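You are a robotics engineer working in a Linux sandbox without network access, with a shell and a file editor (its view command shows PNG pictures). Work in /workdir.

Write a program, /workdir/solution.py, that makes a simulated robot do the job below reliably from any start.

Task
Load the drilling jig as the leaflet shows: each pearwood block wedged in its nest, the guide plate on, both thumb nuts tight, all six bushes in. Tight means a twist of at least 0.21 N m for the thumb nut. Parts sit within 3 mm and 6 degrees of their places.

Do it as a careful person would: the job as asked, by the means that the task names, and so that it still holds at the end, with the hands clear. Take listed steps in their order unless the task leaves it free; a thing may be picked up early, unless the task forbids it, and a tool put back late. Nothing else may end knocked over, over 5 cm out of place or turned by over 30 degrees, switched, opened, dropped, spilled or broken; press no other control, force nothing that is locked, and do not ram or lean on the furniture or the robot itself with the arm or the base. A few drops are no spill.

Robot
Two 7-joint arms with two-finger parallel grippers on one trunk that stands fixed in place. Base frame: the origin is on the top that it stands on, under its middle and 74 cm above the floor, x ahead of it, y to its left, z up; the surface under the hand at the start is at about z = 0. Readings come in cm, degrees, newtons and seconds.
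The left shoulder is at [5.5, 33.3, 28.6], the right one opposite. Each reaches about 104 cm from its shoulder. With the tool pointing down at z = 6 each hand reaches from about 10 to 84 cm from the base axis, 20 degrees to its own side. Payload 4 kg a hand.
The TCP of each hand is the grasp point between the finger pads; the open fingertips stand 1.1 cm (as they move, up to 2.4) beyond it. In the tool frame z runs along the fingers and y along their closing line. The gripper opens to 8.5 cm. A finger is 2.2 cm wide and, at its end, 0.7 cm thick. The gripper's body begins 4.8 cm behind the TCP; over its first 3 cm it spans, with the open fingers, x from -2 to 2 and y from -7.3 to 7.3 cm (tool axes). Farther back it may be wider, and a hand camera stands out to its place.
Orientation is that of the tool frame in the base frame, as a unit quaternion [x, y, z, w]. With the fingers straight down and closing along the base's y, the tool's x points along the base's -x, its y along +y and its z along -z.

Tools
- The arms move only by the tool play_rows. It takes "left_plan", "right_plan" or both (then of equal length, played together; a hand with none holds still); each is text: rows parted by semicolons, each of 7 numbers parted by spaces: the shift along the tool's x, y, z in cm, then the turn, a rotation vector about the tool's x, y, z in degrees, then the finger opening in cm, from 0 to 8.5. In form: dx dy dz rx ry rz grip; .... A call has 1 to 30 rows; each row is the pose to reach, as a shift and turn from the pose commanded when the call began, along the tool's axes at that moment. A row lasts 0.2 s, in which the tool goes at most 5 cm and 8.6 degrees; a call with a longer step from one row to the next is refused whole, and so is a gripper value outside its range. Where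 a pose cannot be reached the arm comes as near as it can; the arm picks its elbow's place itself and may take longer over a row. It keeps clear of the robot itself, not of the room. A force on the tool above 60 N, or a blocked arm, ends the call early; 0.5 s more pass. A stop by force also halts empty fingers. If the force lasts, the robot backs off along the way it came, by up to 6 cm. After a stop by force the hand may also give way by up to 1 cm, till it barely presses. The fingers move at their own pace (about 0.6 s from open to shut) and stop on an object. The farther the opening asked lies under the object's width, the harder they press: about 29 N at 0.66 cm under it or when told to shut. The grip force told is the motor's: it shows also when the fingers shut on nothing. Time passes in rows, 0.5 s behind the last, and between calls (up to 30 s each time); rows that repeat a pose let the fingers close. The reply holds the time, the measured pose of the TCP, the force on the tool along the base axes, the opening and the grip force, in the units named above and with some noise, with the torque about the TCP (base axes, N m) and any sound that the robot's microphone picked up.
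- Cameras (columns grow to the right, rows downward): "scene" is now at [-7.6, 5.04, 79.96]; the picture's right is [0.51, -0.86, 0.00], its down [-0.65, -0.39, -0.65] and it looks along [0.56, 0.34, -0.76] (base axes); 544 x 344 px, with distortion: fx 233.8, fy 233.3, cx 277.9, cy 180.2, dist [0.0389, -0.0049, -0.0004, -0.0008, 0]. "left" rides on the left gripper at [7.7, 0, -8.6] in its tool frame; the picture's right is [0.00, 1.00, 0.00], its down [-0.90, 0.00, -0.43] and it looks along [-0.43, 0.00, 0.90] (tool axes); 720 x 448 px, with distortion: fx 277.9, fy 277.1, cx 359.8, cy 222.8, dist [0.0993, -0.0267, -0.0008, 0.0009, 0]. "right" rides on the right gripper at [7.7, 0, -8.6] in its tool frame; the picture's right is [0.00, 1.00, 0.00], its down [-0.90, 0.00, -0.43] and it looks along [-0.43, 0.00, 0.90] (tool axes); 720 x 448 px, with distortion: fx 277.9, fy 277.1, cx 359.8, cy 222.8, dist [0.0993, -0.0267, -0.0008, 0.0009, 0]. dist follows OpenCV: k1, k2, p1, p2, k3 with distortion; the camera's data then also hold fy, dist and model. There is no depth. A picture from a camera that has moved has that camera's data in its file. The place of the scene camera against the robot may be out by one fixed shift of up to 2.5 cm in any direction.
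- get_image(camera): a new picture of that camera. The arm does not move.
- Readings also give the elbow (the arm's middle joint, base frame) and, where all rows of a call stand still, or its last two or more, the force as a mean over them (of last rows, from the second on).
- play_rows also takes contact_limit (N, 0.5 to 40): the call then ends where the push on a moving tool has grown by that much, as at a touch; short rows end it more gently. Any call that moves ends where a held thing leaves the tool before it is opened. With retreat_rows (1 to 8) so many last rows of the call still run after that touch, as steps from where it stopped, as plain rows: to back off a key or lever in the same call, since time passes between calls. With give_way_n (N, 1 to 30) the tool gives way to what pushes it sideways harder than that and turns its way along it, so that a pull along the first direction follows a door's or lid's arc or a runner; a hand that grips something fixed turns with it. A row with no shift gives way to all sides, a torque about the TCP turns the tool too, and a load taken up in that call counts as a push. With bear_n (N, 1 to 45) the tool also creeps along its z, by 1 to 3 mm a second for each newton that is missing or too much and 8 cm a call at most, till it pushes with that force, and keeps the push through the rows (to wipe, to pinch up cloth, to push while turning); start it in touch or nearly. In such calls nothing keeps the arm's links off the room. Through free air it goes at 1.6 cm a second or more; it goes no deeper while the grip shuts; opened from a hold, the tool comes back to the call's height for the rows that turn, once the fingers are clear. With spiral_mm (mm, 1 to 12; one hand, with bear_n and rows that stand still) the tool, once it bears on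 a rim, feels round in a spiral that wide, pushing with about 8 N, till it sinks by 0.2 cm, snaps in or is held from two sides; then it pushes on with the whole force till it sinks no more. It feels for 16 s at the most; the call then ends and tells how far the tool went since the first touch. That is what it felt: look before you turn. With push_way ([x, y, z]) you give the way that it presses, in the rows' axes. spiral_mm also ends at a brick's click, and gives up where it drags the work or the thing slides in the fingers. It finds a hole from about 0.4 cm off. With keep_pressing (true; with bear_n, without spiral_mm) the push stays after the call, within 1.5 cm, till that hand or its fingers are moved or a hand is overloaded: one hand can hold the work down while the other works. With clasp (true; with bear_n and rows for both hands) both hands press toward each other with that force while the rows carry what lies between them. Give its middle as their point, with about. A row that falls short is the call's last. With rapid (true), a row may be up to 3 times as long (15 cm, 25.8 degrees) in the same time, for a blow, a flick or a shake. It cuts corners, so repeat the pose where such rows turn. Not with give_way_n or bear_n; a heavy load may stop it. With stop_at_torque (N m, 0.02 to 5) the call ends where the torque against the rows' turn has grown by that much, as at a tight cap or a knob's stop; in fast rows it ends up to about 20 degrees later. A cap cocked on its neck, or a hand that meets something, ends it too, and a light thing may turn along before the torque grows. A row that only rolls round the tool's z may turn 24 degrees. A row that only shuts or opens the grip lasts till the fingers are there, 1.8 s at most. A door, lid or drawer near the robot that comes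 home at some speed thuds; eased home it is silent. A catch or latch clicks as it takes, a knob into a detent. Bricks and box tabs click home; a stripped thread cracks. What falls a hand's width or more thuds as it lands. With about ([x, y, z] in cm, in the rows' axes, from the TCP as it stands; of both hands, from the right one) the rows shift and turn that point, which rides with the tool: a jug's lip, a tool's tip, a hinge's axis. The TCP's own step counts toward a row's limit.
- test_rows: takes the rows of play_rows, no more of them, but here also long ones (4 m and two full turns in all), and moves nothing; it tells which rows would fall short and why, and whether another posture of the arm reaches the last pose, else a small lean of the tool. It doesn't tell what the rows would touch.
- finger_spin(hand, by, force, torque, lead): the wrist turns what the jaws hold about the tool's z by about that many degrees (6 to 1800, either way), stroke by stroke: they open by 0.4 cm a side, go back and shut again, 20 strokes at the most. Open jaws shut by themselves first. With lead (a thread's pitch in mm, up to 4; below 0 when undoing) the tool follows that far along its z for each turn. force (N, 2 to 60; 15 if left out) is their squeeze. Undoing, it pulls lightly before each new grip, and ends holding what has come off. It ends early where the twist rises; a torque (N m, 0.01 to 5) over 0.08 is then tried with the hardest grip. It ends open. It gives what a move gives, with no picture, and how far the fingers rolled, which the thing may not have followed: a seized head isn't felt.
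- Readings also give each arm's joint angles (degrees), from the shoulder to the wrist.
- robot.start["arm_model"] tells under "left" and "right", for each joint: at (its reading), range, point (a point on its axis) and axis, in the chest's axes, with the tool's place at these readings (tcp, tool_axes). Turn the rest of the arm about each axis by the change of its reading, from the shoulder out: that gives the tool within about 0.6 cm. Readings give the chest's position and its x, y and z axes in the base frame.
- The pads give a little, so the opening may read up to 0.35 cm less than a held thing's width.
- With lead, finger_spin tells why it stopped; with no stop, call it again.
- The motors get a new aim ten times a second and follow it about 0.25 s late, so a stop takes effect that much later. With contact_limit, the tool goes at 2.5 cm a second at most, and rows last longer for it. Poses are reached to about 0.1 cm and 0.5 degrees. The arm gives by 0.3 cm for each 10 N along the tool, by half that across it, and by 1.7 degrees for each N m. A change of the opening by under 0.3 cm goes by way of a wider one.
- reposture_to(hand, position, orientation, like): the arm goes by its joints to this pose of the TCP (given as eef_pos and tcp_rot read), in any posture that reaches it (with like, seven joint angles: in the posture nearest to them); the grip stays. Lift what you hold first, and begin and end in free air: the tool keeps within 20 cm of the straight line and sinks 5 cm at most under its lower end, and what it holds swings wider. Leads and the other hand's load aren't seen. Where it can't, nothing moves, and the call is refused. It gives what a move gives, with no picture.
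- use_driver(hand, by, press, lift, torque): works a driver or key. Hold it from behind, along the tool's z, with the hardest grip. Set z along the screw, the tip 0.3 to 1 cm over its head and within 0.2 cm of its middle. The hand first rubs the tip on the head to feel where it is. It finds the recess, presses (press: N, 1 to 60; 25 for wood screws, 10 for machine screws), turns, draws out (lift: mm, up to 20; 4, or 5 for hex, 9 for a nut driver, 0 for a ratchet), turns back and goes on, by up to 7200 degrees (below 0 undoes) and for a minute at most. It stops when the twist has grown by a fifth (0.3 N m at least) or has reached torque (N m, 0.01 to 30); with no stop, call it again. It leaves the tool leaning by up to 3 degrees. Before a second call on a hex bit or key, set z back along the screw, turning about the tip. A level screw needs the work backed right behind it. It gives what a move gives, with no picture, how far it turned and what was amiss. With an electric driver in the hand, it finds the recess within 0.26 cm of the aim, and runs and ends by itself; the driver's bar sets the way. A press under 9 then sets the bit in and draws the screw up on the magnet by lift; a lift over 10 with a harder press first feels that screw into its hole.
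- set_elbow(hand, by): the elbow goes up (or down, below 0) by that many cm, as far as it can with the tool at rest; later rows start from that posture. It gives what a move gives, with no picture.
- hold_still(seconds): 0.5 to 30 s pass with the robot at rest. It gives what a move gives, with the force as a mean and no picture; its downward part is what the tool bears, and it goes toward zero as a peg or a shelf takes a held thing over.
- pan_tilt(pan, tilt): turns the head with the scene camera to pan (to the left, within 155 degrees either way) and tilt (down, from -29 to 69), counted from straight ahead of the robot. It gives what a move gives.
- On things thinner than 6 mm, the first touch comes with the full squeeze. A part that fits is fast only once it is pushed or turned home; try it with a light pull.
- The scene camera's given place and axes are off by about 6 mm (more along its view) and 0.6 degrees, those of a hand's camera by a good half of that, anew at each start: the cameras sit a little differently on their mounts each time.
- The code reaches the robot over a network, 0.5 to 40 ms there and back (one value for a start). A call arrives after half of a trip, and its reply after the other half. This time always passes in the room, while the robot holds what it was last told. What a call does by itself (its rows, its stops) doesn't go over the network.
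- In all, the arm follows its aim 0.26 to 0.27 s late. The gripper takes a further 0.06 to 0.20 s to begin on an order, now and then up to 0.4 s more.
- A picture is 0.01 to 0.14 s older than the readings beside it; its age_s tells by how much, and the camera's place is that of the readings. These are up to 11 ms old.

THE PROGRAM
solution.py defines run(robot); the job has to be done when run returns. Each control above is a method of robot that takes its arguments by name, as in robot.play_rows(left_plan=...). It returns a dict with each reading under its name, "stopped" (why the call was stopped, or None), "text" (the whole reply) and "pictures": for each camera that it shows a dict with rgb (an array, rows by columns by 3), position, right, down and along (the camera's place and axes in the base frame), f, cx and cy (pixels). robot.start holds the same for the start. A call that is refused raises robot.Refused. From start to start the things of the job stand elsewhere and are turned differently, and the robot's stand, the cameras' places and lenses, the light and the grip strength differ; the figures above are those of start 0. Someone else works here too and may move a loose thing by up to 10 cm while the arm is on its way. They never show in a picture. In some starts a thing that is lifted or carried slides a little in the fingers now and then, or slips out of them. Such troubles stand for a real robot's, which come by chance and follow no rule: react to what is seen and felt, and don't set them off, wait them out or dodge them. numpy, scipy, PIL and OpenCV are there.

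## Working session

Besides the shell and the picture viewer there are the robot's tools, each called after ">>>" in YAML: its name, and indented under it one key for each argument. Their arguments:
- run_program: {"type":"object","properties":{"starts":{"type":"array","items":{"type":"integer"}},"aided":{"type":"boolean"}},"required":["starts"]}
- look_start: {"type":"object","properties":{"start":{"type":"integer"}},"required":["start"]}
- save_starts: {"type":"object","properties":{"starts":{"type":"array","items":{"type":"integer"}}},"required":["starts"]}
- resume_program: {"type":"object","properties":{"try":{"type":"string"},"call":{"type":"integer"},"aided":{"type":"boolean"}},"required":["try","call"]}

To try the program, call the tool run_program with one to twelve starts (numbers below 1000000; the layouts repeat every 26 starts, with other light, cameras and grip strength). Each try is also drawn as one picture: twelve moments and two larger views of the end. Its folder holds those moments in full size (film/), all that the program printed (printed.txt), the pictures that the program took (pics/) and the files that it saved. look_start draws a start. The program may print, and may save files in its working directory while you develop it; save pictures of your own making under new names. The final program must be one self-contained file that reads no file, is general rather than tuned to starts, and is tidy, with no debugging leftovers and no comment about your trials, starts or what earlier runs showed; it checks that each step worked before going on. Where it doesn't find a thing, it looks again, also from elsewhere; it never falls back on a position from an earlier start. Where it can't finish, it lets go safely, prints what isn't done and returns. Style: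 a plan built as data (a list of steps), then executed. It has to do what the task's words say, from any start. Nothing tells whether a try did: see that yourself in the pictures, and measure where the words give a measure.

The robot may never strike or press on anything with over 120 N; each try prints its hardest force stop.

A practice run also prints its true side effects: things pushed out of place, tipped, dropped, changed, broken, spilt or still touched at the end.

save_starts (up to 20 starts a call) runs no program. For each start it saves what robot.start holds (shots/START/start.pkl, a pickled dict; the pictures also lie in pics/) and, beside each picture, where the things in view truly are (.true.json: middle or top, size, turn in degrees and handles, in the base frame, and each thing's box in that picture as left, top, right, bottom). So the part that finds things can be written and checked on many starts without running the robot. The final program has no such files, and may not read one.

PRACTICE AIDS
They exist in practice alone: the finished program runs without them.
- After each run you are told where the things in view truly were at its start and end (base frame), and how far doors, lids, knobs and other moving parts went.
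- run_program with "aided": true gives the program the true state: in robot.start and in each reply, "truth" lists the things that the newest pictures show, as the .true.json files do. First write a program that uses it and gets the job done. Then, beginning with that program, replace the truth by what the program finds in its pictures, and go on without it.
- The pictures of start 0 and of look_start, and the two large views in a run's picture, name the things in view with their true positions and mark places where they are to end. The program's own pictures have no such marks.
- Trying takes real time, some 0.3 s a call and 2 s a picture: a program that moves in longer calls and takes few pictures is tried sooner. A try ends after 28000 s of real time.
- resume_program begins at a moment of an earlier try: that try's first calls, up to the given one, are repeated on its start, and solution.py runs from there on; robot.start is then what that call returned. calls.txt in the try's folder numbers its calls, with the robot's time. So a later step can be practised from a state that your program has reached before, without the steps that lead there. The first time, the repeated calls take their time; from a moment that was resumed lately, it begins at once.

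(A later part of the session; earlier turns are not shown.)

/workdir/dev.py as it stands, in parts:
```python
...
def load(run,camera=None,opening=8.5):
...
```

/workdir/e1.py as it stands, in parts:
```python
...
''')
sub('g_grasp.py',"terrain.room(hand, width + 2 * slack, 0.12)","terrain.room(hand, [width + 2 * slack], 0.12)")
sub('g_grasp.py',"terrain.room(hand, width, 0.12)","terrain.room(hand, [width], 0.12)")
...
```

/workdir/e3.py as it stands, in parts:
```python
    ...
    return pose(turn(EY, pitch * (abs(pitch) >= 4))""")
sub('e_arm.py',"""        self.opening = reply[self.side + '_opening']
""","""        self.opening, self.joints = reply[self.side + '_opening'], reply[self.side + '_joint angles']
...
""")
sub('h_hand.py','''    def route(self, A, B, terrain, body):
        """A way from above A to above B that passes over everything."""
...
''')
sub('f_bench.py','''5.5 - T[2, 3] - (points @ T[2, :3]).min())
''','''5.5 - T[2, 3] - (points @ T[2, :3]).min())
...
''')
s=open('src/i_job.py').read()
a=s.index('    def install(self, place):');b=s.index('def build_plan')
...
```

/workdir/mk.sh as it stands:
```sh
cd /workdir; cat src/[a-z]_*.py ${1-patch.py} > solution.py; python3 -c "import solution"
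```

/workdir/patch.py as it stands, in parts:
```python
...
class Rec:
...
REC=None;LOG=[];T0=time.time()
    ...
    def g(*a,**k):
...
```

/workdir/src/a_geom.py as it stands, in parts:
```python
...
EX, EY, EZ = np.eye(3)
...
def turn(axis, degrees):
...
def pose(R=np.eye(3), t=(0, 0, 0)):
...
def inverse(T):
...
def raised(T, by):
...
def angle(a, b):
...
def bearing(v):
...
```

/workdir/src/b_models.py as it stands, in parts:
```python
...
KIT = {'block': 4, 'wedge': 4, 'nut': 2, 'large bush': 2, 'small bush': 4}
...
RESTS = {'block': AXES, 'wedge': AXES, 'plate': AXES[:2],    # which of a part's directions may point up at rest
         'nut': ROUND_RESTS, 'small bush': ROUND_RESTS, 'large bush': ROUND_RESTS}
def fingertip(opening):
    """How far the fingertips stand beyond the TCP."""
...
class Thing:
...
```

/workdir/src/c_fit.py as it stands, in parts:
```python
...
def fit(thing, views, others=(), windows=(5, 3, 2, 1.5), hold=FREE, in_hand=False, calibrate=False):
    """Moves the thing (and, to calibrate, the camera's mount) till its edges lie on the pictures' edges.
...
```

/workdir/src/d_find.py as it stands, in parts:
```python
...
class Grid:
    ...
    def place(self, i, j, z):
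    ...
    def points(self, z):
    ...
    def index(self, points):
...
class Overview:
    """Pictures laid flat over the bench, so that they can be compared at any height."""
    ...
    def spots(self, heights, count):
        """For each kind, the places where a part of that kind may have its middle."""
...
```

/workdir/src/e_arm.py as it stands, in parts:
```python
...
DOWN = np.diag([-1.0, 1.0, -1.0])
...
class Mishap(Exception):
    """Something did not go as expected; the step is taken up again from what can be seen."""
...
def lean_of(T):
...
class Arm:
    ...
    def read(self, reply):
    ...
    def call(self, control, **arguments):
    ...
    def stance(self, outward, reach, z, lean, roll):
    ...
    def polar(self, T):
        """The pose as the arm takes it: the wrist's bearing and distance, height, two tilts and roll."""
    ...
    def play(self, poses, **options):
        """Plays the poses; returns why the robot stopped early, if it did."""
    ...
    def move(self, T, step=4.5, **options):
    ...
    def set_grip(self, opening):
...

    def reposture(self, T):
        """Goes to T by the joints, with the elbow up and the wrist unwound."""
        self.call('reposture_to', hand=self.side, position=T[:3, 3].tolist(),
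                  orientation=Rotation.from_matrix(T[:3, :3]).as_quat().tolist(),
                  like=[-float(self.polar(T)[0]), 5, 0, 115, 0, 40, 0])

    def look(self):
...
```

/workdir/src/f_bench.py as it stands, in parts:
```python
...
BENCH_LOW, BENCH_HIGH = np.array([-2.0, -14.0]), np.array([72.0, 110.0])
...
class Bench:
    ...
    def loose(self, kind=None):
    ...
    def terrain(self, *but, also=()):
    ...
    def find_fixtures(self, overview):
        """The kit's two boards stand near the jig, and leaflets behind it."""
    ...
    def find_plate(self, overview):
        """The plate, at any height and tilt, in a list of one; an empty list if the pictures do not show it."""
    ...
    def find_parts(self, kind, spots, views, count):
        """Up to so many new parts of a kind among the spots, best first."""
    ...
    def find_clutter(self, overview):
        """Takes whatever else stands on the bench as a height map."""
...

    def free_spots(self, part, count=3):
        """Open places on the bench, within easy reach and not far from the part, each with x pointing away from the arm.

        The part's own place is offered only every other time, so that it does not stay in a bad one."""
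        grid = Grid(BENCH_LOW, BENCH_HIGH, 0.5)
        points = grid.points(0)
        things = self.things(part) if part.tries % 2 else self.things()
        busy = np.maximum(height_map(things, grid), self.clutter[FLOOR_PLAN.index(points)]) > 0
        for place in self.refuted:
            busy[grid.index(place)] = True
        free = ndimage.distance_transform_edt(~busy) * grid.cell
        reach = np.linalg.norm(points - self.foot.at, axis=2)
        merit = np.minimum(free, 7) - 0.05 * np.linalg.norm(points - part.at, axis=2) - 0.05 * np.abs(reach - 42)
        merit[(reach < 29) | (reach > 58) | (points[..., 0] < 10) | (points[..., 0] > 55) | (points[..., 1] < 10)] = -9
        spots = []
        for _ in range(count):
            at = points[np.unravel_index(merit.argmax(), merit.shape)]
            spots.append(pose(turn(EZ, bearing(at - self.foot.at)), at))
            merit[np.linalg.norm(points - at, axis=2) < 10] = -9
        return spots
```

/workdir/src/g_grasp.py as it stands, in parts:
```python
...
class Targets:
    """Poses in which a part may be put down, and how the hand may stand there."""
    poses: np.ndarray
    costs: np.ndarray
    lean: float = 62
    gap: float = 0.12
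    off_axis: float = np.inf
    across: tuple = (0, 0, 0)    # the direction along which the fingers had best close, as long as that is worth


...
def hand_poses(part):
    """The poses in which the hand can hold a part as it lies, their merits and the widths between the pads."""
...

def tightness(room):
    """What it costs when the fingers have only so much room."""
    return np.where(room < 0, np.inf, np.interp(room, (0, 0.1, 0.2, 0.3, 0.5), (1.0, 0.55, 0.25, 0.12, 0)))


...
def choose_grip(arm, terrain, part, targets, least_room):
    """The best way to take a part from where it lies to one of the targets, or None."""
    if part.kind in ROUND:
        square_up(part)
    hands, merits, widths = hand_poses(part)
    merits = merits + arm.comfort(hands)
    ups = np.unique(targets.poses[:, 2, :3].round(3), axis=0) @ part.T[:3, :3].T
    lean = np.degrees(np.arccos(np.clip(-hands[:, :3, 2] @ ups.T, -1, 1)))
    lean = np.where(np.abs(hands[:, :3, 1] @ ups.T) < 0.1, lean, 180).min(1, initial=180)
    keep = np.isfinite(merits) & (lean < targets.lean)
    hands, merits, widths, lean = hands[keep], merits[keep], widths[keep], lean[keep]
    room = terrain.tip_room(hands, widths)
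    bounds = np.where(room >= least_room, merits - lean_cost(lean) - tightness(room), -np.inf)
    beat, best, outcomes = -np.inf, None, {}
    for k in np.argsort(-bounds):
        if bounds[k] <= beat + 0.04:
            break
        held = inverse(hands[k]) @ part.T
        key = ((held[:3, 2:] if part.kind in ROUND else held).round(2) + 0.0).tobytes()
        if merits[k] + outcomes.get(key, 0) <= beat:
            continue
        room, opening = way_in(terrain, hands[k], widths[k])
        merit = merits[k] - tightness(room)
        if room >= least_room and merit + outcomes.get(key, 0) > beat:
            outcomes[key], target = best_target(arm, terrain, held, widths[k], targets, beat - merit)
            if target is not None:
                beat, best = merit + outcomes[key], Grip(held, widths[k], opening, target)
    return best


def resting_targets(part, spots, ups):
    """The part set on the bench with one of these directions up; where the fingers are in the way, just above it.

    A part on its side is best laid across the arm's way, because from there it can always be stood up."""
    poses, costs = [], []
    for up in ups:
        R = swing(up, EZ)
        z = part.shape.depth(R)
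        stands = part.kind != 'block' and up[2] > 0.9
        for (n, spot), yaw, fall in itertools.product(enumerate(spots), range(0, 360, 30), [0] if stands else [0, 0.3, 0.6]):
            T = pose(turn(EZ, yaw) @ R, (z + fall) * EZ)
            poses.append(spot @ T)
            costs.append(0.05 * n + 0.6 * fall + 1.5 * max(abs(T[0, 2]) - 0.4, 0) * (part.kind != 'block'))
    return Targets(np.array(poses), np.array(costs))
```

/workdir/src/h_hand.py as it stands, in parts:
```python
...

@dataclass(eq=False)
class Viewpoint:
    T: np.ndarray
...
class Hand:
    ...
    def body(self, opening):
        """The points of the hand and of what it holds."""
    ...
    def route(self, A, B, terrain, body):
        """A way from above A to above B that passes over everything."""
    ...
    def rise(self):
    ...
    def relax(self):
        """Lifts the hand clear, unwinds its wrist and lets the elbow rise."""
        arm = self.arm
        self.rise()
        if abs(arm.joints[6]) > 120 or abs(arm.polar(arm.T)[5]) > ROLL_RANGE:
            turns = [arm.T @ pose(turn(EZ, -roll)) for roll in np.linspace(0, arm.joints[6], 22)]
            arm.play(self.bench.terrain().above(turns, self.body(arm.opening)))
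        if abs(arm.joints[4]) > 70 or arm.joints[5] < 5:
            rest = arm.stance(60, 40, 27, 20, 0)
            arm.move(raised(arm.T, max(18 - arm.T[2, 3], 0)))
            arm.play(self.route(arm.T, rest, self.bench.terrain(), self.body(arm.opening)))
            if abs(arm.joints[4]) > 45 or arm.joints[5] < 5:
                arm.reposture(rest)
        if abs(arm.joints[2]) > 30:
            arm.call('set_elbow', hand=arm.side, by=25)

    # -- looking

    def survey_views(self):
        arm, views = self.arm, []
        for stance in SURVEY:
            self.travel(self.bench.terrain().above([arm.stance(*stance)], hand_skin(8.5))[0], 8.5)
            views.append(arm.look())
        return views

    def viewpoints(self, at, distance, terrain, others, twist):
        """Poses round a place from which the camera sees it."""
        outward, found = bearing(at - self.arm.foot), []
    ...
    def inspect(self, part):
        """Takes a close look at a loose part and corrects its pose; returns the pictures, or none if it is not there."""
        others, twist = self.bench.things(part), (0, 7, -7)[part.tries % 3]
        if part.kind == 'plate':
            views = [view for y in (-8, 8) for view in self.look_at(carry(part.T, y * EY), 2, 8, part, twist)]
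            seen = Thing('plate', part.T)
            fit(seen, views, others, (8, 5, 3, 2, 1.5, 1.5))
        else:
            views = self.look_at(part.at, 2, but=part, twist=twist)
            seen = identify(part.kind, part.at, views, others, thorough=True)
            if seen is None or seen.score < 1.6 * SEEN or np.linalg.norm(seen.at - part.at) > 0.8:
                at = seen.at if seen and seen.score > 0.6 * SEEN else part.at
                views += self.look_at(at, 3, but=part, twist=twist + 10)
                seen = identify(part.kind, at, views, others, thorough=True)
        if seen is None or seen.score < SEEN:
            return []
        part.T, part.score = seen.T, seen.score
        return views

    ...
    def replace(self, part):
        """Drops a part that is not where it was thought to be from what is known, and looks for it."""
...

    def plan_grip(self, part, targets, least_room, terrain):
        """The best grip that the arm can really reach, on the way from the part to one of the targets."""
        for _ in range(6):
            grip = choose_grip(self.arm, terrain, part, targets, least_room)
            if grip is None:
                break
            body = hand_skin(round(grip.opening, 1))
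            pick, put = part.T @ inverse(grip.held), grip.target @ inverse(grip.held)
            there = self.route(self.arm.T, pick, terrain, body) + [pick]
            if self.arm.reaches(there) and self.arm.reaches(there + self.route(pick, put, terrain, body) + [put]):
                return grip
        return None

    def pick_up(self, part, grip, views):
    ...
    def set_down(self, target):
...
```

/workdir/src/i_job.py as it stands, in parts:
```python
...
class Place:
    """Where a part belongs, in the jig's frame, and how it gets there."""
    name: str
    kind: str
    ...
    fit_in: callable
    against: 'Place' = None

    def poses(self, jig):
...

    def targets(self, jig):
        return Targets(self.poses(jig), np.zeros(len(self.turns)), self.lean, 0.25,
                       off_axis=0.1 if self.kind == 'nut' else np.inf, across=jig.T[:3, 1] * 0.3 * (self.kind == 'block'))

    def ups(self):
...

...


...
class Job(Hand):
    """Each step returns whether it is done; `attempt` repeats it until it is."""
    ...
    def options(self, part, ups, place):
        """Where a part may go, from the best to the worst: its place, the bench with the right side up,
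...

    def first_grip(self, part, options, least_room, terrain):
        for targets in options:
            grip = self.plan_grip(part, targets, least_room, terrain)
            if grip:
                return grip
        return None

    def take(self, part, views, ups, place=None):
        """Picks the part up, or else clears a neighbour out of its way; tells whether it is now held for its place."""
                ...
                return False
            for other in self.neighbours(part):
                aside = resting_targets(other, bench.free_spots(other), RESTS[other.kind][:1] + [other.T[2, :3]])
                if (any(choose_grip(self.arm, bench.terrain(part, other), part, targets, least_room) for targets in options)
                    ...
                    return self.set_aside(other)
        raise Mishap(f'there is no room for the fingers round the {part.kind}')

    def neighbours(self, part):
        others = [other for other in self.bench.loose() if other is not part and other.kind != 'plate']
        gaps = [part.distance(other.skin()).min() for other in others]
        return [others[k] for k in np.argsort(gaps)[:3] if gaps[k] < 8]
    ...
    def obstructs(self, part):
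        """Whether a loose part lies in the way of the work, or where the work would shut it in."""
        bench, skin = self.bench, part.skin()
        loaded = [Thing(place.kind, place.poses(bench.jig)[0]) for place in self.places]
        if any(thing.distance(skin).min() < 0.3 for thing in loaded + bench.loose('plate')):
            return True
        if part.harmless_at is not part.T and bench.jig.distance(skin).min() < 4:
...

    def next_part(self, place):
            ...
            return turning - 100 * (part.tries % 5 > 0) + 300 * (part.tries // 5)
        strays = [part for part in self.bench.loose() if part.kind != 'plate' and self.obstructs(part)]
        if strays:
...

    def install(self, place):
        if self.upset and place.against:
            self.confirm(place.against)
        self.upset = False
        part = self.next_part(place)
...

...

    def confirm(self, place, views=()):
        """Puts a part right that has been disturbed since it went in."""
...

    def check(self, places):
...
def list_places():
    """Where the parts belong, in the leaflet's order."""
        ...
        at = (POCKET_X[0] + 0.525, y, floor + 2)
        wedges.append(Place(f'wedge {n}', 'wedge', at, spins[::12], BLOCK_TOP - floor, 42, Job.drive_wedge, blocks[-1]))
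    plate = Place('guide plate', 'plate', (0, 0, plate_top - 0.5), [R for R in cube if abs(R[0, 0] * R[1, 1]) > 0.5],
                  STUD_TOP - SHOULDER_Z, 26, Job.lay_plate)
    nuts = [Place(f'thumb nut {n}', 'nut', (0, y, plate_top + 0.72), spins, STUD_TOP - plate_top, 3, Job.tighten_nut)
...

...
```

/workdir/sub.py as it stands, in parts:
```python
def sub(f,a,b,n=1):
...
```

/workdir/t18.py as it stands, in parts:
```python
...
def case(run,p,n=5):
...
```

```bash
cd /workdir; cp -r src src_v17; cat > /tmp/e.py <<'E'
from sub import sub
# posture
sub('e_arm.py','like=[-float(self.polar(T)[0]), 5, 0, 115, 0, 40, 0])','like=[-float(self.polar(T)[0]), 15, 0, 100, 0, 50, 0])')
sub('h_hand.py','''        """Lifts the hand clear, unwinds its wrist and lets the elbow rise."""''','''        """Lifts the hand clear, lets the elbow rise and unwinds the wrist and the shoulder."""''')
sub('h_hand.py','''        if abs(arm.joints[4]) > 70 or arm.joints[5] < 5:
            rest = arm.stance(60, 40, 27, 20, 0)
            arm.move(raised(arm.T, max(18 - arm.T[2, 3], 0)))
            arm.play(self.route(arm.T, rest, self.bench.terrain(), self.body(arm.opening)))
            if abs(arm.joints[4]) > 45 or arm.joints[5] < 5:
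                arm.reposture(rest)
        if abs(arm.joints[2]) > 30:
            arm.call('set_elbow', hand=arm.side, by=25)
''','''        if abs(arm.joints[2]) > 30:
            arm.call('set_elbow', hand=arm.side, by=25)
        if arm.twisted(60):
            rest = arm.stance(72, 47, 27, 15, 0)
            arm.move(raised(arm.T, max(18 - arm.T[2, 3], 0)))
            arm.play(self.route(arm.T, rest, self.bench.terrain(), self.body(arm.opening)))
            if arm.twisted(35):
                arm.reposture(rest)
''')
sub('e_arm.py','''    def reposture(self, T):''','''    def twisted(self, limit):
        """Whether the upper arm or the forearm is rolled by more than the limit, or the wrist has flipped over."""
        return max(abs(self.joints[2]), abs(self.joints[4]) - 10) > limit or self.joints[5] < 5

    def reposture(self, T):''')
sub('h_hand.py','''            views.append(arm.look())
        return views

    def viewpoints''','''            views.append(arm.look())
        self.relax()
        return views

    def viewpoints''')
# plate
sub('h_hand.py','''            seen = Thing('plate', part.T)
            fit(seen, views, others, (8, 5, 3, 2, 1.5, 1.5))
''','''            guesses = [Thing('plate', part.T)] + self.bench.find_plate(Overview(views, part.at - 28, part.at + 28, []))
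            seen = max(guesses, key=lambda guess: fit(guess, views, others, (8, 5, 3, 2, 1.5, 1.5)))
''')
sub('f_bench.py','''        reach = np.linalg.norm(points - self.foot.at, axis=2)
        merit = np.minimum(free, 7)''','''        if part.kind == 'plate':
            free = ndimage.minimum_filter1d(free, int(28 / grid.cell), axis=1)
        reach = np.linalg.norm(points - self.foot.at, axis=2)
        merit = np.minimum(free, 8.5)''')
sub('f_bench.py','''        spots = []
        for _ in range(count):
            at = points[np.unravel_index(merit.argmax(), merit.shape)]
            spots.append(pose(turn(EZ, bearing(at - self.foot.at)), at))
''','''        spots = [raised(stand.T, -0.5) for stand in self.fixtures if stand.kind == 'stand' and part.kind == 'plate'
                 and np.linalg.norm(stand.at - part.at) > 2]
        for _ in range(count):
            at = points[np.unravel_index(merit.argmax(), merit.shape)]
            spots.append(pose(turn(EZ, 0 if part.kind == 'plate' else bearing(at - self.foot.at)), at))
''')
sub('f_bench.py','''    def free_spots(self, part, count=3):
        """Open places on the bench, within easy reach and not far from the part, each with x pointing away from the arm.

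''','''    def free_spots(self, part, count=4):
        """Open places on the bench, within easy reach and not far from the part, each with x pointing away from the arm.
        The plate lies lengthwise, and best on its stand.

''')
sub('g_grasp.py','''        for (n, spot), yaw, fall in itertools.product(enumerate(spots), range(0, 360, 30), [0] if stands else [0, 0.3, 0.6]):
''','''        yaws = range(0, 360, 180 if part.kind == 'plate' else 30)
        for (n, spot), yaw, fall in itertools.product(enumerate(spots), yaws, [0] if stands else [0, 0.3, 0.6]):
''')
sub('g_grasp.py','''            costs.append(0.05 * n + 0.6 * fall + 1.5 * max(abs(T[0, 2]) - 0.4, 0) * (part.kind != 'block'))
    return Targets(np.array(poses), np.array(costs))
''','''            askew = max(abs(T[0, 2]) - 0.4, 0) * (part.kind not in ('block', 'plate'))
            costs.append((0.3 if part.kind == 'plate' else 0.05) * n + 0.6 * fall + 1.5 * askew)
    return Targets(np.array(poses), np.array(costs), ways=ways)
''')
sub('g_grasp.py','def resting_targets(part, spots, ups):','def resting_targets(part, spots, ups, ways=hand_poses):')
old=open('src/g_grasp.py').read()
a=old.index('@dataclass\nclass Targets');b=old.index('@dataclass\nclass Grip')
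T=old[a:b];new=old[:a]+old[b:]
T=T.replace('''    lean: float = 62''','''    ways: callable = hand_poses    # gives the poses in which the hand may take the part
    lean: float = 62''')
new=new.replace('def tightness(room):','''def pinching_poses(part):
    """The same for a part that lies too awkwardly for that: the pads may meet any two opposite spots of it."""
    skin, found = part.skin() - part.at, []
    yaws = bearing(part.T[:3, np.abs(part.T[2, :3]).argmin()]) + np.arange(0, 360, 15)
    for yaw, cant, tilt in itertools.product(yaws, (0, 15, -15), (0, 20, -20, 40, -40)):
        R = turn(EZ, yaw) @ turn(EX, cant) @ turn(EY, tilt) @ DOWN
        local = skin @ R
        for offset in np.arange(np.ceil(local[:, 0].min()), local[:, 0].max(), 0.5):
            swath = local[np.abs(local[:, 0] - offset) < 1.1]
            low, high = swath[:, 1].min(), swath[:, 1].max()
            near, far = (swath[(np.abs(swath[:, 1] - side) < 0.15) & (np.abs(swath[:, 0] - offset) < 0.8), ::2]
                         for side in (low, high))
            if not (0.9 < high - low < 6 and len(near) and len(far)):
                continue
            skew = np.linalg.norm(near[:, None] - far, axis=2).min() / (high - low)
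            for bite in (0.4, 0.6, 0.9) if skew < 0.35 else ():
                depth = max(near[:, 1].min(), far[:, 1].min()) + bite
                hand = pose(R, part.at + R @ (offset, (low + high) / 2, depth - fingertip(high - low)))
                found.append((hand, bite - 2 * skew - 0.1 * abs(offset) - 0.01 * abs(cant), high - low))
    return tuple(map(np.array, zip(*found)))


'''+T+'def tightness(room):')
new=new.replace('hands, merits, widths = hand_poses(part)','hands, merits, widths = targets.ways(part)')
open('src/g_grasp.py','w').write(new)
sub('i_job.py','np.zeros(len(self.turns)), self.lean, 0.25,','np.zeros(len(self.turns)), lean=self.lean, gap=0.25,')
# look-ahead
sub('h_hand.py','''    def plan_grip(self, part, targets, least_room, terrain):
        """The best grip that the arm can really reach, on the way from the part to one of the targets."""
        for _ in range(6):
            grip = choose_grip(self.arm, terrain, part, targets, least_room)
            if grip is None:
                break
''','''    def plan_grip(self, part, targets, least_room, terrain, onward):
        """The best grip that the arm can really reach, on the way from the part to one of the targets.

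        A target is passed over at first if the part could not be taken from there to any of the onward ones."""
        for n in range(14):
            grip = choose_grip(self.arm, terrain, part, targets, least_room)
            if grip is None:
                break
            laid = Thing(part.kind, grip.target)
            if onward and n < 8 and not any(choose_grip(self.arm, terrain, laid, later, 0.2) for later in onward):
                alike = np.linalg.norm((targets.poses - grip.target)[:, :2, 2:], axis=(1, 2)) < 0.3
                targets.costs[alike] += 1
                continue
''')
sub('i_job.py','''    def first_grip(self, part, options, least_room, terrain):
        for targets in options:
            grip = self.plan_grip(part, targets, least_room, terrain)
            if grip:
                return grip
        return None
''','''    def first_grip(self, part, options, least_room, terrain):
        for n, targets in enumerate(options):
            grip = self.plan_grip(part, targets, least_room, terrain, options[:n])
            if grip:
                return grip
        return None
''')
sub('i_job.py','''            for other in self.neighbours(part):
''','''            for other in self.neighbours(part, with_plate=least_room == 0):
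''')
sub('i_job.py','''        raise Mishap(f'there is no room for the fingers round the {part.kind}')

    def neighbours(self, part):
        others = [other for other in self.bench.loose() if other is not part and other.kind != 'plate']
''','''        now = part.T[2, :3]
        as_it_lies = [now, min(RESTS[part.kind], key=lambda rest: angle(rest, now))]
        grip = self.plan_grip(part, resting_targets(part, bench.free_spots(part), as_it_lies, pinching_poses), 0, terrain, [])
        if grip is None:
            raise Mishap(f'there is no room for the fingers round the {part.kind}')
        self.upset = True
        self.pick_up(part, grip, views)
        self.set_down(grip.target)
        return False

    def neighbours(self, part, with_plate):
        others = [other for other in self.bench.loose() if other is not part and (with_plate or other.kind != 'plate')]
''')
sub('i_job.py','''        bench, skin = self.bench, part.skin()
        loaded''','''        bench, skin = self.bench, part.skin()
        if part.kind == 'plate':
            return part.at[2] > 3
        loaded''')
sub('i_job.py','''if part.kind != 'plate' and self.obstructs(part)]''','''if self.obstructs(part)]''')
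sub('i_job.py','''    against: 'Place' = None
''','''    rests_on: list = ()  # the places to look at again if something goes wrong with this one
''')
sub('i_job.py','''        if self.upset and place.against:
            self.confirm(place.against)
''','''        if self.upset and place.rests_on:
            self.check(place.rests_on)
''')
sub('i_job.py','Job.drive_wedge, blocks[-1]))','Job.drive_wedge, blocks[-1:]))')
sub('i_job.py','26, Job.lay_plate)','26, Job.lay_plate, blocks + wedges)')
sub('i_job.py','def confirm(self, place, views=()):','def confirm(self, place, views):')
E
PYTHONPATH=. python3 /tmp/e.py; cat > t20.py <<'E'
from t18 import *
class FA(Arm):
    def __init__(s): s.foot=np.array([6,33,0.]);s.shoulder=s.foot+28.6*EZ;s.shunned=[];s.T=s.stance(60,40,20,0,0);s.opening=8.5
    def reaches(s,p): return True
def job(b):
    J=Job.__new__(Job);J.arm=FA();J.places=list_places();J.bench=b;J.load=None
    def pu(part,g,v):
        a,c=part.T@inverse(g.held),g.target@inverse(g.held);J.g=g
        print('  pick',part.kind,'hand',a[:3,3].round(1),'closing',a[:3,1].round(2),'lean %.0f>%.0f'%(lean_of(a),lean_of(c)),'w %.1f %.1f'%(g.width,g.opening),g.held[:3,3].round(2),'to',g.target[:3,3].round(1),g.target[:3,2].round(1));J.p=part
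    def sd(T): J.p.T=T
    J.pick_up=pu;J.set_down=sd;J.examine=lambda p:(setattr(p,'tries',p.tries+1),(p,[]))[1]
    return J
def solve(J,part,pl):
    for k in range(6):
        t0=time.time();part.tries+=1
        try: d=J.take(part,[],pl.ups(),pl)
        except Mishap as m: print('  ',m,'%.0fs'%(time.time()-t0));break
        print('   %.0fs'%(time.time()-t0))
        if d: break
if __name__=='__main__':
  for run,p,near in (('017_start5',94,(33,46,5)),('017_start4',160,(30,46,5))):
    b,V,tr=case(run,p);near=np.array(near,float);part=b.find_plate(Overview(V,near-28,near+28,[]))[0];b.parts.append(part);J=job(b);print(run);solve(J,part,J.places[8])
  b,V,tr=case('017_start11',106);J=job(b)
  for pl in J.places[8:-1]:
    t=Thing(pl.kind,pl.poses(b.jig)[0]);t.place=pl;b.parts.append(t)
  for kind,at in (('large bush',(40,64.7,1.5)),('small bush',(44,51,.8)),('small bush',(38.2,55,.8))):
   for yaw in (0,30,90,150,200):
    part=Thing(kind,pose(turn(EZ,yaw)@turn(EX,90),at));b.parts.append(part);print(kind,at,yaw);solve(J,part,J.places[-1 if 'large' in kind else 11]);b.parts.remove(part)
E
python3 t20.py
```

```text
Still running in the background as job /tmp/bash_jobs.1000/7442149ee8f3 (pid 5643).
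```

```bash
cat /tmp/bash_jobs.1000/7442149ee8f3/stdout /tmp/bash_jobs.1000/7442149ee8f3/stderr; kill -- -$(cat /tmp/bash_jobs.1000/7442149ee8f3/pid); cd /workdir; timeout 200 python3 -u t20.py
```

```text
017_start5
  pick plate hand [31.  46.2  8.1] closing [-1.   -0.01  0.  ] lean 20>20 w 3.8 5.0 [0.   0.   1.02] to [22.1 46.1  2.6] [-0.5  0.   0.9]
   2s
  pick plate hand [22.1 46.4  3.6] closing [ 1. -0.  0.] lean 20>20 w 3.8 5.0 [0.   0.   1.02] to [11.  74.5  1.7] [-0.5  0.   0.9]
   2s
  pick plate hand [11.  74.8  2.7] closing [ 1. -0.  0.] lean 20>20 w 3.8 5.0 [0.   0.   1.02] to [22.1 46.1  2.6] [-0.5  0.   0.9]
   2s
  pick plate hand [22.1 46.4  3.6] closing [ 1. -0.  0.] lean 20>20 w 3.8 5.0 [0.   0.   1.02] to [11.  74.5  1.7] [-0.5  0.   0.9]
   2s
  pick plate hand [11.  74.8  2.7] closing [ 1. -0.  0.] lean 20>20 w 3.8 5.0 [0.   0.   1.02] to [22.1 46.1  2.6] [-0.5  0.   0.9]
   2s
  pick plate hand [22.1 46.4  3.6] closing [ 1. -0.  0.] lean 20>20 w 3.8 5.0 [0.   0.   1.02] to [11.  74.5  1.7] [-0.5  0.   0.9]
   1s
017_start4
  pick plate hand [26.  59.6  3. ] closing [ 0.97 -0.    0.26] lean 15>1 w 3.8 5.0 [-13.    -0.     2.13] to [22.2 46.   1.7] [0. 0. 1.]
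   2s
  pick plate hand [22.2 46.   3.5] closing [1. 0. 0.] lean 10>10 w 3.8 5.0 [0.3  0.   1.82] to [33.9 46.   6.6] [0. 0. 1.]
   0s
large bush (40, 64.7, 1.5) 0
  pick large bush hand [40.  64.7  4.1] closing [-0. -1.  0.] lean 0>0 w 2.2 3.4 [0.   0.   2.59] to [20.  76.   1.5] [ 1.  -0.3  0. ]
   8s
  pick large bush hand [20.6 75.8  3.3] closing [-0.31 -0.95 -0.  ] lean 0>0 w 3.0 4.2 [-0.6   0.    1.84] to [10.  75.   1.5] [-1.   0.1  0. ]
   2s
  pick large bush hand [ 8.4 75.1  2.9] closing [0.09 1.   0.  ] lean 40>50 w 3.0 4.2 [-0.3   0.    2.08] to [10.  75.   1.1] [0. 0. 1.]
   2s
  pick large bush hand [10.  75.   3.7] closing [1. 0. 0.] lean 0>0 w 3.0 4.2 [0.   0.   2.61] to [33.8 47.4  7. ] [0. 0. 1.]
   2s
large bush (40, 64.7, 1.5) 30
  pick large bush hand [40.9 63.1  2.7] closing [ 0.87  0.5  -0.  ] lean 50>40 w 3.0 4.2 [0.3  0.   2.21] to [20.  76.   1.1] [0. 0. 1.]
   2s
  pick large bush hand [20.  76.   3.7] closing [ 0.97 -0.26  0.  ] lean 0>0 w 3.0 4.2 [0.   0.   2.61] to [33.8 47.4  7. ] [0. 0. 1.]
   2s
large bush (40, 64.7, 1.5) 90
  pick large bush hand [40.6 64.7  3.3] closing [-0. -1.  0.] lean 0>0 w 3.0 4.2 [-0.6   0.    1.84] to [20.  76.   1.5] [-1.   0.3  0. ]
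   2s
  pick large bush hand [18.5 76.5  2.9] closing [ 0.31  0.95 -0.  ] lean 40>50 w 3.0 4.2 [-0.3   0.    2.08] to [10.  75.   1.1] [0. 0. 1.]
   2s
  pick large bush hand [10.  75.   3.7] closing [1. 0. 0.] lean 0>0 w 3.0 4.2 [0.   0.   2.61] to [33.8 47.4  7. ] [0. 0. 1.]
   2s
large bush (40, 64.7, 1.5) 150
  pick large bush hand [40.8 66.1  2.9] closing [ 0.87 -0.5  -0.  ] lean 40>50 w 3.0 3.7 [-0.3   0.    2.08] to [20.  76.   1.1] [0. 0. 1.]
   2s
  pick large bush hand [20.  76.   3.7] closing [ 0.97 -0.26  0.  ] lean 0>0 w 3.0 4.2 [0.   0.   2.61] to [33.8 47.4  7. ] [0. 0. 1.]
   2s
large bush (40, 64.7, 1.5) 200
  pick large bush hand [40.  64.7  4.1] closing [ 0.34 -0.94  0.  ] lean 0>0 w 2.2 3.4 [0.   0.   2.59] to [20.  76.   1.5] [-1.   0.3  0. ]
   7s
  pick large bush hand [18.5 76.5  2.9] closing [ 0.31  0.95 -0.  ] lean 40>50 w 3.0 4.2 [-0.3   0.    2.08] to [10.  75.   1.1] [0. 0. 1.]
   4s
  pick large bush hand [10.  75.   3.7] closing [1. 0. 0.] lean 0>0 w 3.0 4.2 [0.   0.   2.61] to [33.8 47.4  7. ] [0. 0. 1.]
   4s
small bush (44, 51, 0.8) 0
  pick small bush hand [44.  49.4  2.7] closing [-1.  0.  0.] lean 40>50 w 1.6 2.8 [0.   0.   2.46] to [46.  21.   1.1] [0. 0. 1.]
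   31s
  pick small bush hand [46.  21.   3.3] closing [-0.26 -0.97  0.  ] lean 0>0 w 1.6 2.8 [0.   0.   2.24] to [42.5 12.   1.1] [0. 0. 1.]
   53s
  pick small bush hand [42.5 12.   3.3] closing [-0.5  -0.87  0.  ] lean 0>0 w 1.6 2.8 [0.   0.   2.24] to [42.5 12.   1.1] [0. 0. 1.]
   41s
```

```bash
cd /workdir; diff <(cat src_v17/[a-z]_*.py) runs/015_start3/solution.py | tail -40; head -5 runs/017_start5/calls.txt; sed -n 495,503p runs/017_start5/calls.txt | cut -c1-100; grep -n "large bush 2" -m1 runs/017_start11/log.txt; python3 lg.py 017_start8 'INJECT drop wedge' '' 12 | cut -c1-120;  python3 lg.py 017_start8 'inspect wedge 2 \[24' 'zzz' 4 | cut -c1-120
```

```text
< def build_plan(places):
<     """The steps in their order, each as its name, a method of the job and that method's arguments."""
<     nested = [place for place in places if place.kind in ('block', 'wedge')]
<     on_top = [place for place in places if place not in nested]
<     return [('parking the right hand', Job.park_other_hand),
<             ('survey', Job.survey),
<             *((place.name, Job.install, place) for place in nested),
<             ('checking the nests', Job.check, nested),
<             *((place.name, Job.install, place) for place in on_top),
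<             ('last check', Job.check, [place for place in on_top if 'bush' in place.kind])]
< 
1965,1975c715,730
<     places = list_places()
<     job, plan = Job(robot, places), build_plan(places)
<     try:
<         while plan:
<             job.attempt(*plan[0])
<             plan.pop(0)
<         print('The jig is loaded.')
<     except Failure as failure:
<         print(f'Stopped, since {failure}. Not done: ' + ', '.join(step[0] for step in plan))
<     finally:
<         job.finish()
---
>     def show(tag,r): print(tag,r.get('clock'),r['left_eef_pos'],r['left_joint angles'],r['stopped'])
>     arm=Arm(robot,'left');foot=arm.foot
>     def rep(T,like):
>         try:
>             r=robot.reposture_to(hand='left',position=[float(v) for v in T[:3,3]],orientation=[float(v) for v in Rotation.from_matrix(T[:3,:3]).as_quat()],like=like)
>             arm.read(r);show('rep',r);return True
>         except robot.Refused as e: print('refused',e)
>     A=pose(tool_axes(60,0,0),foot+34*turn(EZ,60)[:,0]+26*EZ)
>     B=pose(tool_axes(60,40,0),foot+46*turn(EZ,60)[:,0]+30*EZ)
>     C=pose(tool_axes(60,20,0),foot+40*turn(EZ,60)[:,0]+26*EZ)
>     for name,T,like in (('A',A,[-60,10,0,100,0,70,0]),('B',B,[-60,0,0,120,0,20,0]),('C',C,[-60,0,0,120,0,40,0])):
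>         print('--',name)
>         for q in ([75,26,30,0,-40,0],[75,26,24,0,-70,0],[75,26,24,25,-55,0],[75,26,24,20,-20,0],[75,30,20,0,0,0]):
>             arm.play(arm.arc(arm.T,arm.unpolar(np.array(q,float))));show('flip',arm.reply)
>         arm.play(arm.arc(arm.T,T));show('arc',arm.reply)
>         rep(T,like)
1 2.6 s play_rows
2 7.2 s play_rows
3 7.2 s get_image
4 9.7 s play_rows
5 9.7 s get_image
495 680.1 s play_rows
496 681.6 s play_rows
497 682.8 s play_rows
498 683.8 s play_rows
499 684.2 s test_rows
500 686.6 s play_rows
501 686.6 s get_image
502 687.0 s test_rows
503 689.5 s play_rows
503:c2782 p542 t3595 r3218 inspect large bush 2 [36.8, 41.16, 2.05] 0.43 err [-0.0, -0.14, 0.15] tilt 2/0
c382 p78 INJECT drop wedge [29.4,59.0,9.2] lean 0
c382 p78   ! install the wedge is not between the fingers as it should be
c383 p78 search wedge [29.43903902 59.00602005  9.24006555]
c405 p85 inspect wedge 2 [23.9,61.17,0.5] 0.41 err [-0.1,0.07,0.0] tilt 90/90
c405 p85 found [23.9,61.17,0.5]
c405 p85 == wedge 2
c412 p87 sits block 2 True 0.79 151 [-0.07,-0.03,0.07] t1 err [-0.04,0.12,0.07] tilt 1/0
c419 p89 inspect wedge 2 [23.93,61.14,0.5] 0.46 err [-0.07,0.04,0.0] tilt 90/90
c419 p89   ! install there is no room for the fingers round the wedge
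c419 p89 == wedge 2
c426 p91 sits block 2 True 0.77 151 [-0.05,-0.03,0.12] t1 err [-0.02,0.13,0.12] tilt 1/0
c442 p96 inspect wedge 5 [23.94,61.18,0.65] 0.53 err [-0.06,0.08,0.15] tilt 93/90
```

```bash
cd /workdir; cat > resume.py <<'E'

CASES={684:(8,['guide plate']),958:(8,['guide plate'])}
_ts=Bench.take_stock
def ts(s,views):
    overview = Overview(views, BENCH_LOW, BENCH_HIGH, KIT)
    s.fixtures, s.parts = [s.foot, s.jig], []
    s.find_fixtures(overview)
    s.fixtures.append(Thing('stand',s.jig.T@pose(t=(-11.65,0,1.7))))
    s.parts=s.find_plate(overview)
    for pl in PL[:DONE]:
        t=Thing(pl.kind,pl.poses(s.jig)[0]);t.place=pl;s.parts.append(t)
    for kind, spots in overview.spots([0.6,1.2, 2.0, 2.8], 60).items():
        n=KIT[kind]-sum(p.kind==kind for p in s.parts)
        if n: s.parts += s.find_parts(kind, spots, views, n)
    s.find_clutter(overview)
Bench.take_stock=ts
_bp=build_plan
def build_plan(places):
    global PL,DONE
    PL=places;DONE,names=CASES.get(round(REC.start['clock']),(5,['wedge 2','wedge 3','wedge 4','guide plate']))
    return [('open',lambda j:(j.arm.set_grip(8.5),True)[1]),('survey',Job.survey),('u',lambda j:(setattr(j,'upset',True),True)[1])]+[s for s in _bp(places) if s[0] in names]
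E
sh mk.sh "patch.py resume.py"; sed -n 726,727p runs/017_start4/calls.txt; sed -n 383p runs/017_start8/calls.txt
```

```text
726 957.5 s play_rows
727 958.1 s test_rows
383 537.7 s play_rows
```

>>> resume_program:
  try: "017_start5"
  call: 498
  aided: true

```text
start 5: the program ran to its end; ended at 684 s after 0 calls; force stops 0; side effects: none; picture: runs/018_start5/film.png
truly, at the start (base frame, cm): pearwood block middle [12.6, 72.9, 2.3], turned -18.0 degrees; locking wedge middle [33.2, 66.9, 1.2], turned 41.0 degrees; pearwood block middle [15.0, 87.5, 1.3], turned 81.0 degrees; locking wedge middle [42.1, 78.8, 2.0], turned -6.0 degrees; pearwood block middle [16.1, 62.8, 1.3], turned 6.0 degrees; locking wedge middle [31.7, 74.9, 2.0], turned -163.0 degrees; pearwood block middle [37.6, 68.4, 2.3], turned -78.0 degrees; locking wedge middle [25.2, 91.0, 2.0], turned -121.0 degrees; guide plate middle [22.1, 46.0, 1.7], turned -90.0 degrees; small drill bush middle [7.2, 15.1, 1.1], turned -122.0 degrees; small drill bush middle [42.5, 19.9, 1.1], turned -82.0 degrees; small drill bush middle [40.2, 39.1, 1.1], turned -103.0 degrees; small drill bush middle [15.4, 21.0, 1.1], turned 0.0 degrees; large drill bush middle [12.3, 47.6, 1.1], turned 66.0 degrees; large drill bush middle [44.7, 27.8, 1.1], turned 6.0 degrees; thumb nut middle [27.3, 20.2, 2.6], turned -103.0 degrees
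truly, at the end (base frame, cm): pearwood block middle [33.0, 37.5, 3.5], turned -54.0 degrees; locking wedge middle [30.3, 37.4, 3.2], turned -90.0 degrees; pearwood block middle [33.1, 49.2, 4.4], turned 0.0 degrees; locking wedge middle [30.1, 42.9, 5.1], turned 90.0 degrees; pearwood block middle [33.0, 42.8, 4.4], turned -90.0 degrees; locking wedge middle [30.0, 49.2, 5.1], turned -90.0 degrees; pearwood block middle [33.0, 54.5, 3.5], turned 175.0 degrees; locking wedge middle [30.3, 54.5, 3.2], turned 89.0 degrees; guide plate middle [31.1, 46.5, 7.1], turned -89.0 degrees; small drill bush middle [7.2, 15.1, 1.1], turned -122.0 degrees; small drill bush middle [42.5, 19.9, 1.1], turned -82.0 degrees; small drill bush middle [40.2, 39.1, 1.1], turned -103.0 degrees; small drill bush middle [15.4, 21.0, 1.1], turned 0.0 degrees; large drill bush middle [12.3, 47.6, 1.1], turned 66.0 degrees; large drill bush middle [44.7, 27.8, 1.1], turned 6.0 degrees; thumb nut middle [27.3, 20.2, 2.6], turned -103.0 degrees
Traceback (most recent call last):
  File "solution.py", line 2091, in run
    try: _run(REC)
         ~~~~^^^^^
  File "solution.py", line 2017, in run
    job, plan = Job(robot, places), build_plan(places)
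                ~~~^^^^^^^^^^^^^^^
  File "solution.py", line 1714, in __init__
    super().__init__(robot)
    ~~~~~~~~~~~~~~~~^^^^^^^
  File "solution.py", line 1406, in __init__
    self.arm = Arm(robot, 'left')
               ~~~^^^^^^^^^^^^^^^
  File "solution.py", line 893, in __init__
    self.bias = View(robot.start['pictures'][side], self.opening, self.camera).tool[:3, 3] - self.T[:3, 3]
                     ~~~~~~~~~~~~~~~~~~~~~~~^^^^^^
KeyError: 'left'

calls 0 pics 0 clock 0 real 458
```

```bash
cd /workdir; cat >> resume.py <<'E'
_run2=run
def run(robot):
    class R:
        def __getattr__(s,n): return getattr(robot,n)
    r=R();rep=robot.get_image(camera='left');r.start={**robot.start,**rep,'clock':robot.start['clock']}
    _run2(r)
E
sh mk.sh "patch.py resume.py"; grep -c "_run2" solution.py; python3 - <<'E'
import pickle
L,H,S=pickle.load(open('/workdir/runs/018_start5/rec.pkl','rb'));print(S.keys())
E
```

```text
2
dict_keys(['stopped', 'text', 'clock', 'left_eef_pos', 'left_tcp_rot', 'left_contact_force', 'left_wrist_torque', 'left_opening', 'left_gripper_force', 'left_joint angles', 'left_elbow', 'right_eef_pos', 'right_tcp_rot', 'right_contact_force', 'right_wrist_torque', 'right_opening', 'right_gripper_force', 'right_joint angles', 'right_elbow', "left joints allow a turn about the tool's z of", 'chest position', 'chest axes', 'head pan, tilt', 'truth', 'arm_model'])
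```

>>> resume_program:
  try: "017_start5"
  call: 498
  aided: true

```text
start 5: the program ran to its end; ended at 1745 s after 745 calls; force stops 0; side effects: none; picture: runs/019_start5/film.png
truly, at the start (base frame, cm): pearwood block middle [12.6, 72.9, 2.3], turned -18.0 degrees; locking wedge middle [33.2, 66.9, 1.2], turned 41.0 degrees; pearwood block middle [15.0, 87.5, 1.3], turned 81.0 degrees; locking wedge middle [42.1, 78.8, 2.0], turned -6.0 degrees; pearwood block middle [16.1, 62.8, 1.3], turned 6.0 degrees; locking wedge middle [31.7, 74.9, 2.0], turned -163.0 degrees; pearwood block middle [37.6, 68.4, 2.3], turned -78.0 degrees; locking wedge middle [25.2, 91.0, 2.0], turned -121.0 degrees; guide plate middle [22.1, 46.0, 1.7], turned -90.0 degrees; small drill bush middle [7.2, 15.1, 1.1], turned -122.0 degrees; small drill bush middle [42.5, 19.9, 1.1], turned -82.0 degrees; small drill bush middle [40.2, 39.1, 1.1], turned -103.0 degrees; small drill bush middle [15.4, 21.0, 1.1], turned 0.0 degrees; large drill bush middle [12.3, 47.6, 1.1], turned 66.0 degrees; large drill bush middle [44.7, 27.8, 1.1], turned 6.0 degrees; thumb nut middle [27.3, 20.2, 2.6], turned -103.0 degrees
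truly, at the end (base frame, cm): pearwood block middle [33.0, 37.5, 3.5], turned -43.0 degrees; locking wedge middle [30.3, 37.4, 3.2], turned -90.0 degrees; pearwood block middle [33.1, 49.2, 4.4], turned 0.0 degrees; locking wedge middle [29.9, 42.9, 5.3], turned 90.0 degrees; pearwood block middle [33.0, 42.8, 4.4], turned -90.0 degrees; locking wedge middle [29.8, 49.2, 5.3], turned -90.0 degrees; pearwood block middle [33.1, 54.5, 3.5], turned 22.0 degrees; locking wedge middle [30.3, 54.5, 3.2], turned 90.0 degrees; guide plate middle [30.1, 47.0, 7.5], turned -89.0 degrees; small drill bush middle [7.2, 15.1, 1.1], turned -122.0 degrees; small drill bush middle [42.5, 19.9, 1.1], turned -82.0 degrees; small drill bush middle [40.2, 39.1, 1.1], turned -103.0 degrees; small drill bush middle [15.4, 21.0, 1.1], turned 0.0 degrees; large drill bush middle [44.7, 27.8, 1.1], turned 6.0 degrees; thumb nut middle [27.3, 20.2, 2.6], turned -103.0 degrees; thumb nut middle [31.7, 18.4, 2.2], turned -105.0 degrees
wedge 2 is not in its place
wedge 2: the plate is not between the fingers as it should be
wedge 2: a plate is nowhere to be seen
wedge 2: a wedge is nowhere to be seen
wedge 2: a wedge is nowhere to be seen
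wedge 2: a wedge is nowhere to be seen
wedge 2: a wedge is nowhere to be seen
wedge 2: a wedge is nowhere to be seen
wedge 2: a wedge is nowhere to be seen
Stopped, since wedge 2 would not go. Not done: guide plate
calls 744 pics 296 clock 1745 real 1061
```

```bash
cd /workdir; python3 lg.py 019_start5 '' 'zzz' 75 | cut -c1-125
```

```text
c74 p31 mount [0.11,0.23,-0.01] [0.02,-0.0,-0.11] jig [33.77,46.03,0.0] -0.0
c74 p31   jig [33.8,46.0,0.0] t0 0.58
c74 p31   nut board [29.5,21.0,0.0] t0 0.58
c74 p31   slot board [26.5,85.3,0.0] t0 0.38
c74 p31   leaflet [50.9,40.4,0.0] t0 0.4
c74 p31   stand [22.1,46.0,1.7] t0 0.0
c74 p31   plate [31.1,46.5,7.2] t30 0.45
c74 p31   block [33.1,54.5,3.4] t90 0.0
c74 p31   block [33.1,49.2,4.4] t180 0.0
c74 p31   block [33.1,42.8,4.4] t180 0.0
c74 p31   block [33.1,37.5,3.5] t90 0.0
c74 p31   wedge [30.3,54.5,3.2] t0 0.0
c74 p31   wedge [30.3,49.2,5.1] t0 0.0
c74 p31   wedge [30.3,42.8,5.1] t0 0.0
c74 p31   wedge [30.3,37.5,3.2] t0 0.0
c74 p31   nut [27.4,20.2,2.6] t0 0.37
c74 p31   nut [31.6,18.5,2.1] t0 0.28
c74 p31   large bush [12.2,47.7,1.1] t0 0.4
c74 p31   large bush [44.7,27.8,1.1] t0 0.32
c74 p31   small bush [7.2,15.1,1.1] t0 0.41
c74 p31   small bush [15.3,21.0,1.1] t0 0.41
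c74 p31   small bush [40.3,39.0,1.1] t0 0.38
c74 p31   small bush [42.5,19.9,1.1] t0 0.37
c76 p31 == guide plate
c76 p31 == check
c94 p37 sits block 1 True 0.64 125 [-0.04,0.02,0.19] t1 err [0.06,0.05,0.14] tilt 89/90
c94 p37 sits block 2 True 0.69 150 [-0.05,0.02,0.1] t1 err [-0.05,0.04,0.1] tilt 179/0
c94 p37 sits block 3 True 0.68 161 [-0.01,-0.03,0.08] t2 err [0.09,0.0,0.08] tilt 178/0
c94 p37 sits block 4 True 0.65 146 [-0.06,-0.01,0.13] t1 err [0.03,0.02,0.08] tilt 91/90
c107 p41 sits wedge 1 True 0.56 179 [0.03,0.1,-0.03] t3 err [0.04,0.13,-0.03] tilt 3/0
c113 p43 sits wedge 2 False 0.82 18 [-0.25,0.33,0.24] t15 err [0.07,0.35,0.24] tilt 15/12
c120 p45 == wedge 2
c120 p45 == check
c138 p51 sits block 2 True 0.72 153 [-0.1,0.01,0.12] t1 err [-0.1,0.04,0.12] tilt 179/0
c138 p51 aside plate [31.1,46.5,7.2]
c150 p55 inspect plate 4 [31.05,46.54,7.24] 0.65 err [-0.05,0.04,0.14] tilt 31/32
c152 p55 grip plate lean 20>20 w 3.78 4.98 held [0.0,0.0,1.02] to [22.1,46.0,2.7]
c163 p56   ! pick_up the plate is not between the fingers as it should be
c163 p56   ! set_aside the plate is not between the fingers as it should be
c163 p56   ! install the plate is not between the fingers as it should be
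c163 p56 let go [8.93,0.63,5.85]
c167 p56 == wedge 2
c167 p56 == check
c186 p62 sits block 2 True 0.69 178 [-0.07,0.06,0.09] t1 err [0.03,0.09,0.09] tilt 179/0
c186 p62 aside plate [31.1,46.7,8.5]
c198 p66 inspect plate 0 [31.06,46.66,8.52] 0.65 err [-0.04,0.06,0.92] tilt 30/90
c198 p66 search plate [31.05539014 46.66186893  8.52414751]
c257 p93   ! search a plate is nowhere to be seen
c257 p93   ! set_aside a plate is nowhere to be seen
c257 p93   ! install a plate is nowhere to be seen
c257 p93 == wedge 2
c257 p93 == check
c275 p99 sits block 2 True 0.5 289 [-0.12,0.04,0.09] t1 err [-0.03,0.07,0.09] tilt 180/0
c290 p104 inspect wedge 0 [30.32,49.23,5.1] 0.0 err [0.22,0.03,-0.0] tilt 0/6
c290 p104 search wedge [30.31876858 49.22624339  5.0999921 ]
c320 p114 inspect wedge 0 [29.96,48.81,5.9] 0.24 err [-0.14,-0.39,0.8] tilt 90/6
c335 p119 inspect wedge 0 [29.48,48.32,4.0] 0.13 err [-0.42,-0.88,-1.3] tilt 98/17
c395 p146 inspect wedge 0 [29.1,35.87,5.98] 0.18 err [-1.2,-1.53,2.78] tilt 175/0
c395 p146   ! search a wedge is nowhere to be seen
c395 p146   ! install a wedge is nowhere to be seen
c395 p146 == wedge 2
c395 p146 == check
c413 p152 sits block 2 True 0.48 299 [-0.05,0.05,0.12] t2 err [-0.05,0.08,0.12] tilt 179/0
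c413 p152 search wedge None
c473 p179 inspect wedge 0 [29.33,43.83,8.19] 0.13 err [-0.57,0.93,2.89] tilt 88/19
c473 p179   ! search a wedge is nowhere to be seen
c473 p179   ! install a wedge is nowhere to be seen
c474 p179 == wedge 2
c474 p179 == check
c492 p185 sits block 2 True 0.46 305 [-0.07,0.07,0.07] t1 err [-0.08,0.1,0.07] tilt 179/0
c492 p185 search wedge None
c552 p212 inspect wedge 0 [28.56,44.24,7.89] 0.12 err [-1.34,1.34,2.59] tilt 89/19
c552 p212   ! search a wedge is nowhere to be seen
c552 p212   ! install a wedge is nowhere to be seen
c553 p212 == wedge 2
```

>>> resume_program:
  try: "017_start4"
  call: 726
  aided: true

```text
start 4: the program ran to its end; ended at 1263 s after 218 calls; force stops 0; side effects: none; picture: runs/020_start4/film.png
truly, at the start (base frame, cm): pearwood block middle [9.9, 64.4, 2.3], turned -20.0 degrees; locking wedge middle [50.6, 69.9, 2.0], turned 88.0 degrees; pearwood block middle [39.1, 87.6, 1.3], turned -89.0 degrees; locking wedge middle [39.4, 61.4, 2.0], turned 168.0 degrees; pearwood block middle [28.8, 97.9, 1.3], turned -62.0 degrees; locking wedge middle [18.6, 91.9, 1.2], turned -41.0 degrees; pearwood block middle [31.2, 66.8, 2.3], turned -34.0 degrees; locking wedge middle [20.5, 74.5, 2.0], turned 42.0 degrees; guide plate middle [22.1, 46.0, 1.7], turned -90.0 degrees; small drill bush middle [50.1, 19.6, 1.1], turned 51.0 degrees; small drill bush middle [40.2, 29.6, 1.1], turned 104.0 degrees; small drill bush middle [43.3, 37.4, 1.1], turned -48.0 degrees; small drill bush middle [15.0, 30.1, 1.1], turned -79.0 degrees; large drill bush middle [42.4, 23.6, 1.1], turned -118.0 degrees; large drill bush middle [7.4, 41.1, 1.1], turned -66.0 degrees; thumb nut middle [28.5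, 23.2, 2.6], turned -88.0 degrees
truly, at the end (base frame, cm): pearwood block middle [33.0, 54.5, 3.5], turned 124.0 degrees; locking wedge middle [30.3, 49.3, 5.1], turned 90.0 degrees; pearwood block middle [33.1, 49.2, 4.4], turned 180.0 degrees; locking wedge middle [30.3, 42.9, 5.1], turned -90.0 degrees; pearwood block middle [33.0, 42.8, 4.4], turned -90.0 degrees; locking wedge middle [30.3, 37.4, 3.2], turned -90.0 degrees; pearwood block middle [33.0, 37.5, 3.5], turned 180.0 degrees; locking wedge middle [30.3, 54.4, 3.2], turned -90.0 degrees; guide plate middle [33.8, 46.0, 6.5], turned -90.0 degrees; small drill bush middle [50.1, 19.6, 1.1], turned 51.0 degrees; small drill bush middle [40.2, 29.6, 1.1], turned 104.0 degrees; small drill bush middle [43.3, 37.4, 1.1], turned -48.0 degrees; small drill bush middle [15.0, 30.1, 1.1], turned -79.0 degrees; large drill bush middle [42.4, 23.6, 1.1], turned -118.0 degrees; large drill bush middle [7.4, 41.1, 1.1], turned -66.0 degrees; thumb nut middle [28.5, 23.2, 2.6], turned -88.0 degrees
The jig is loaded.
calls 217 pics 59 clock 1263 real 760
```

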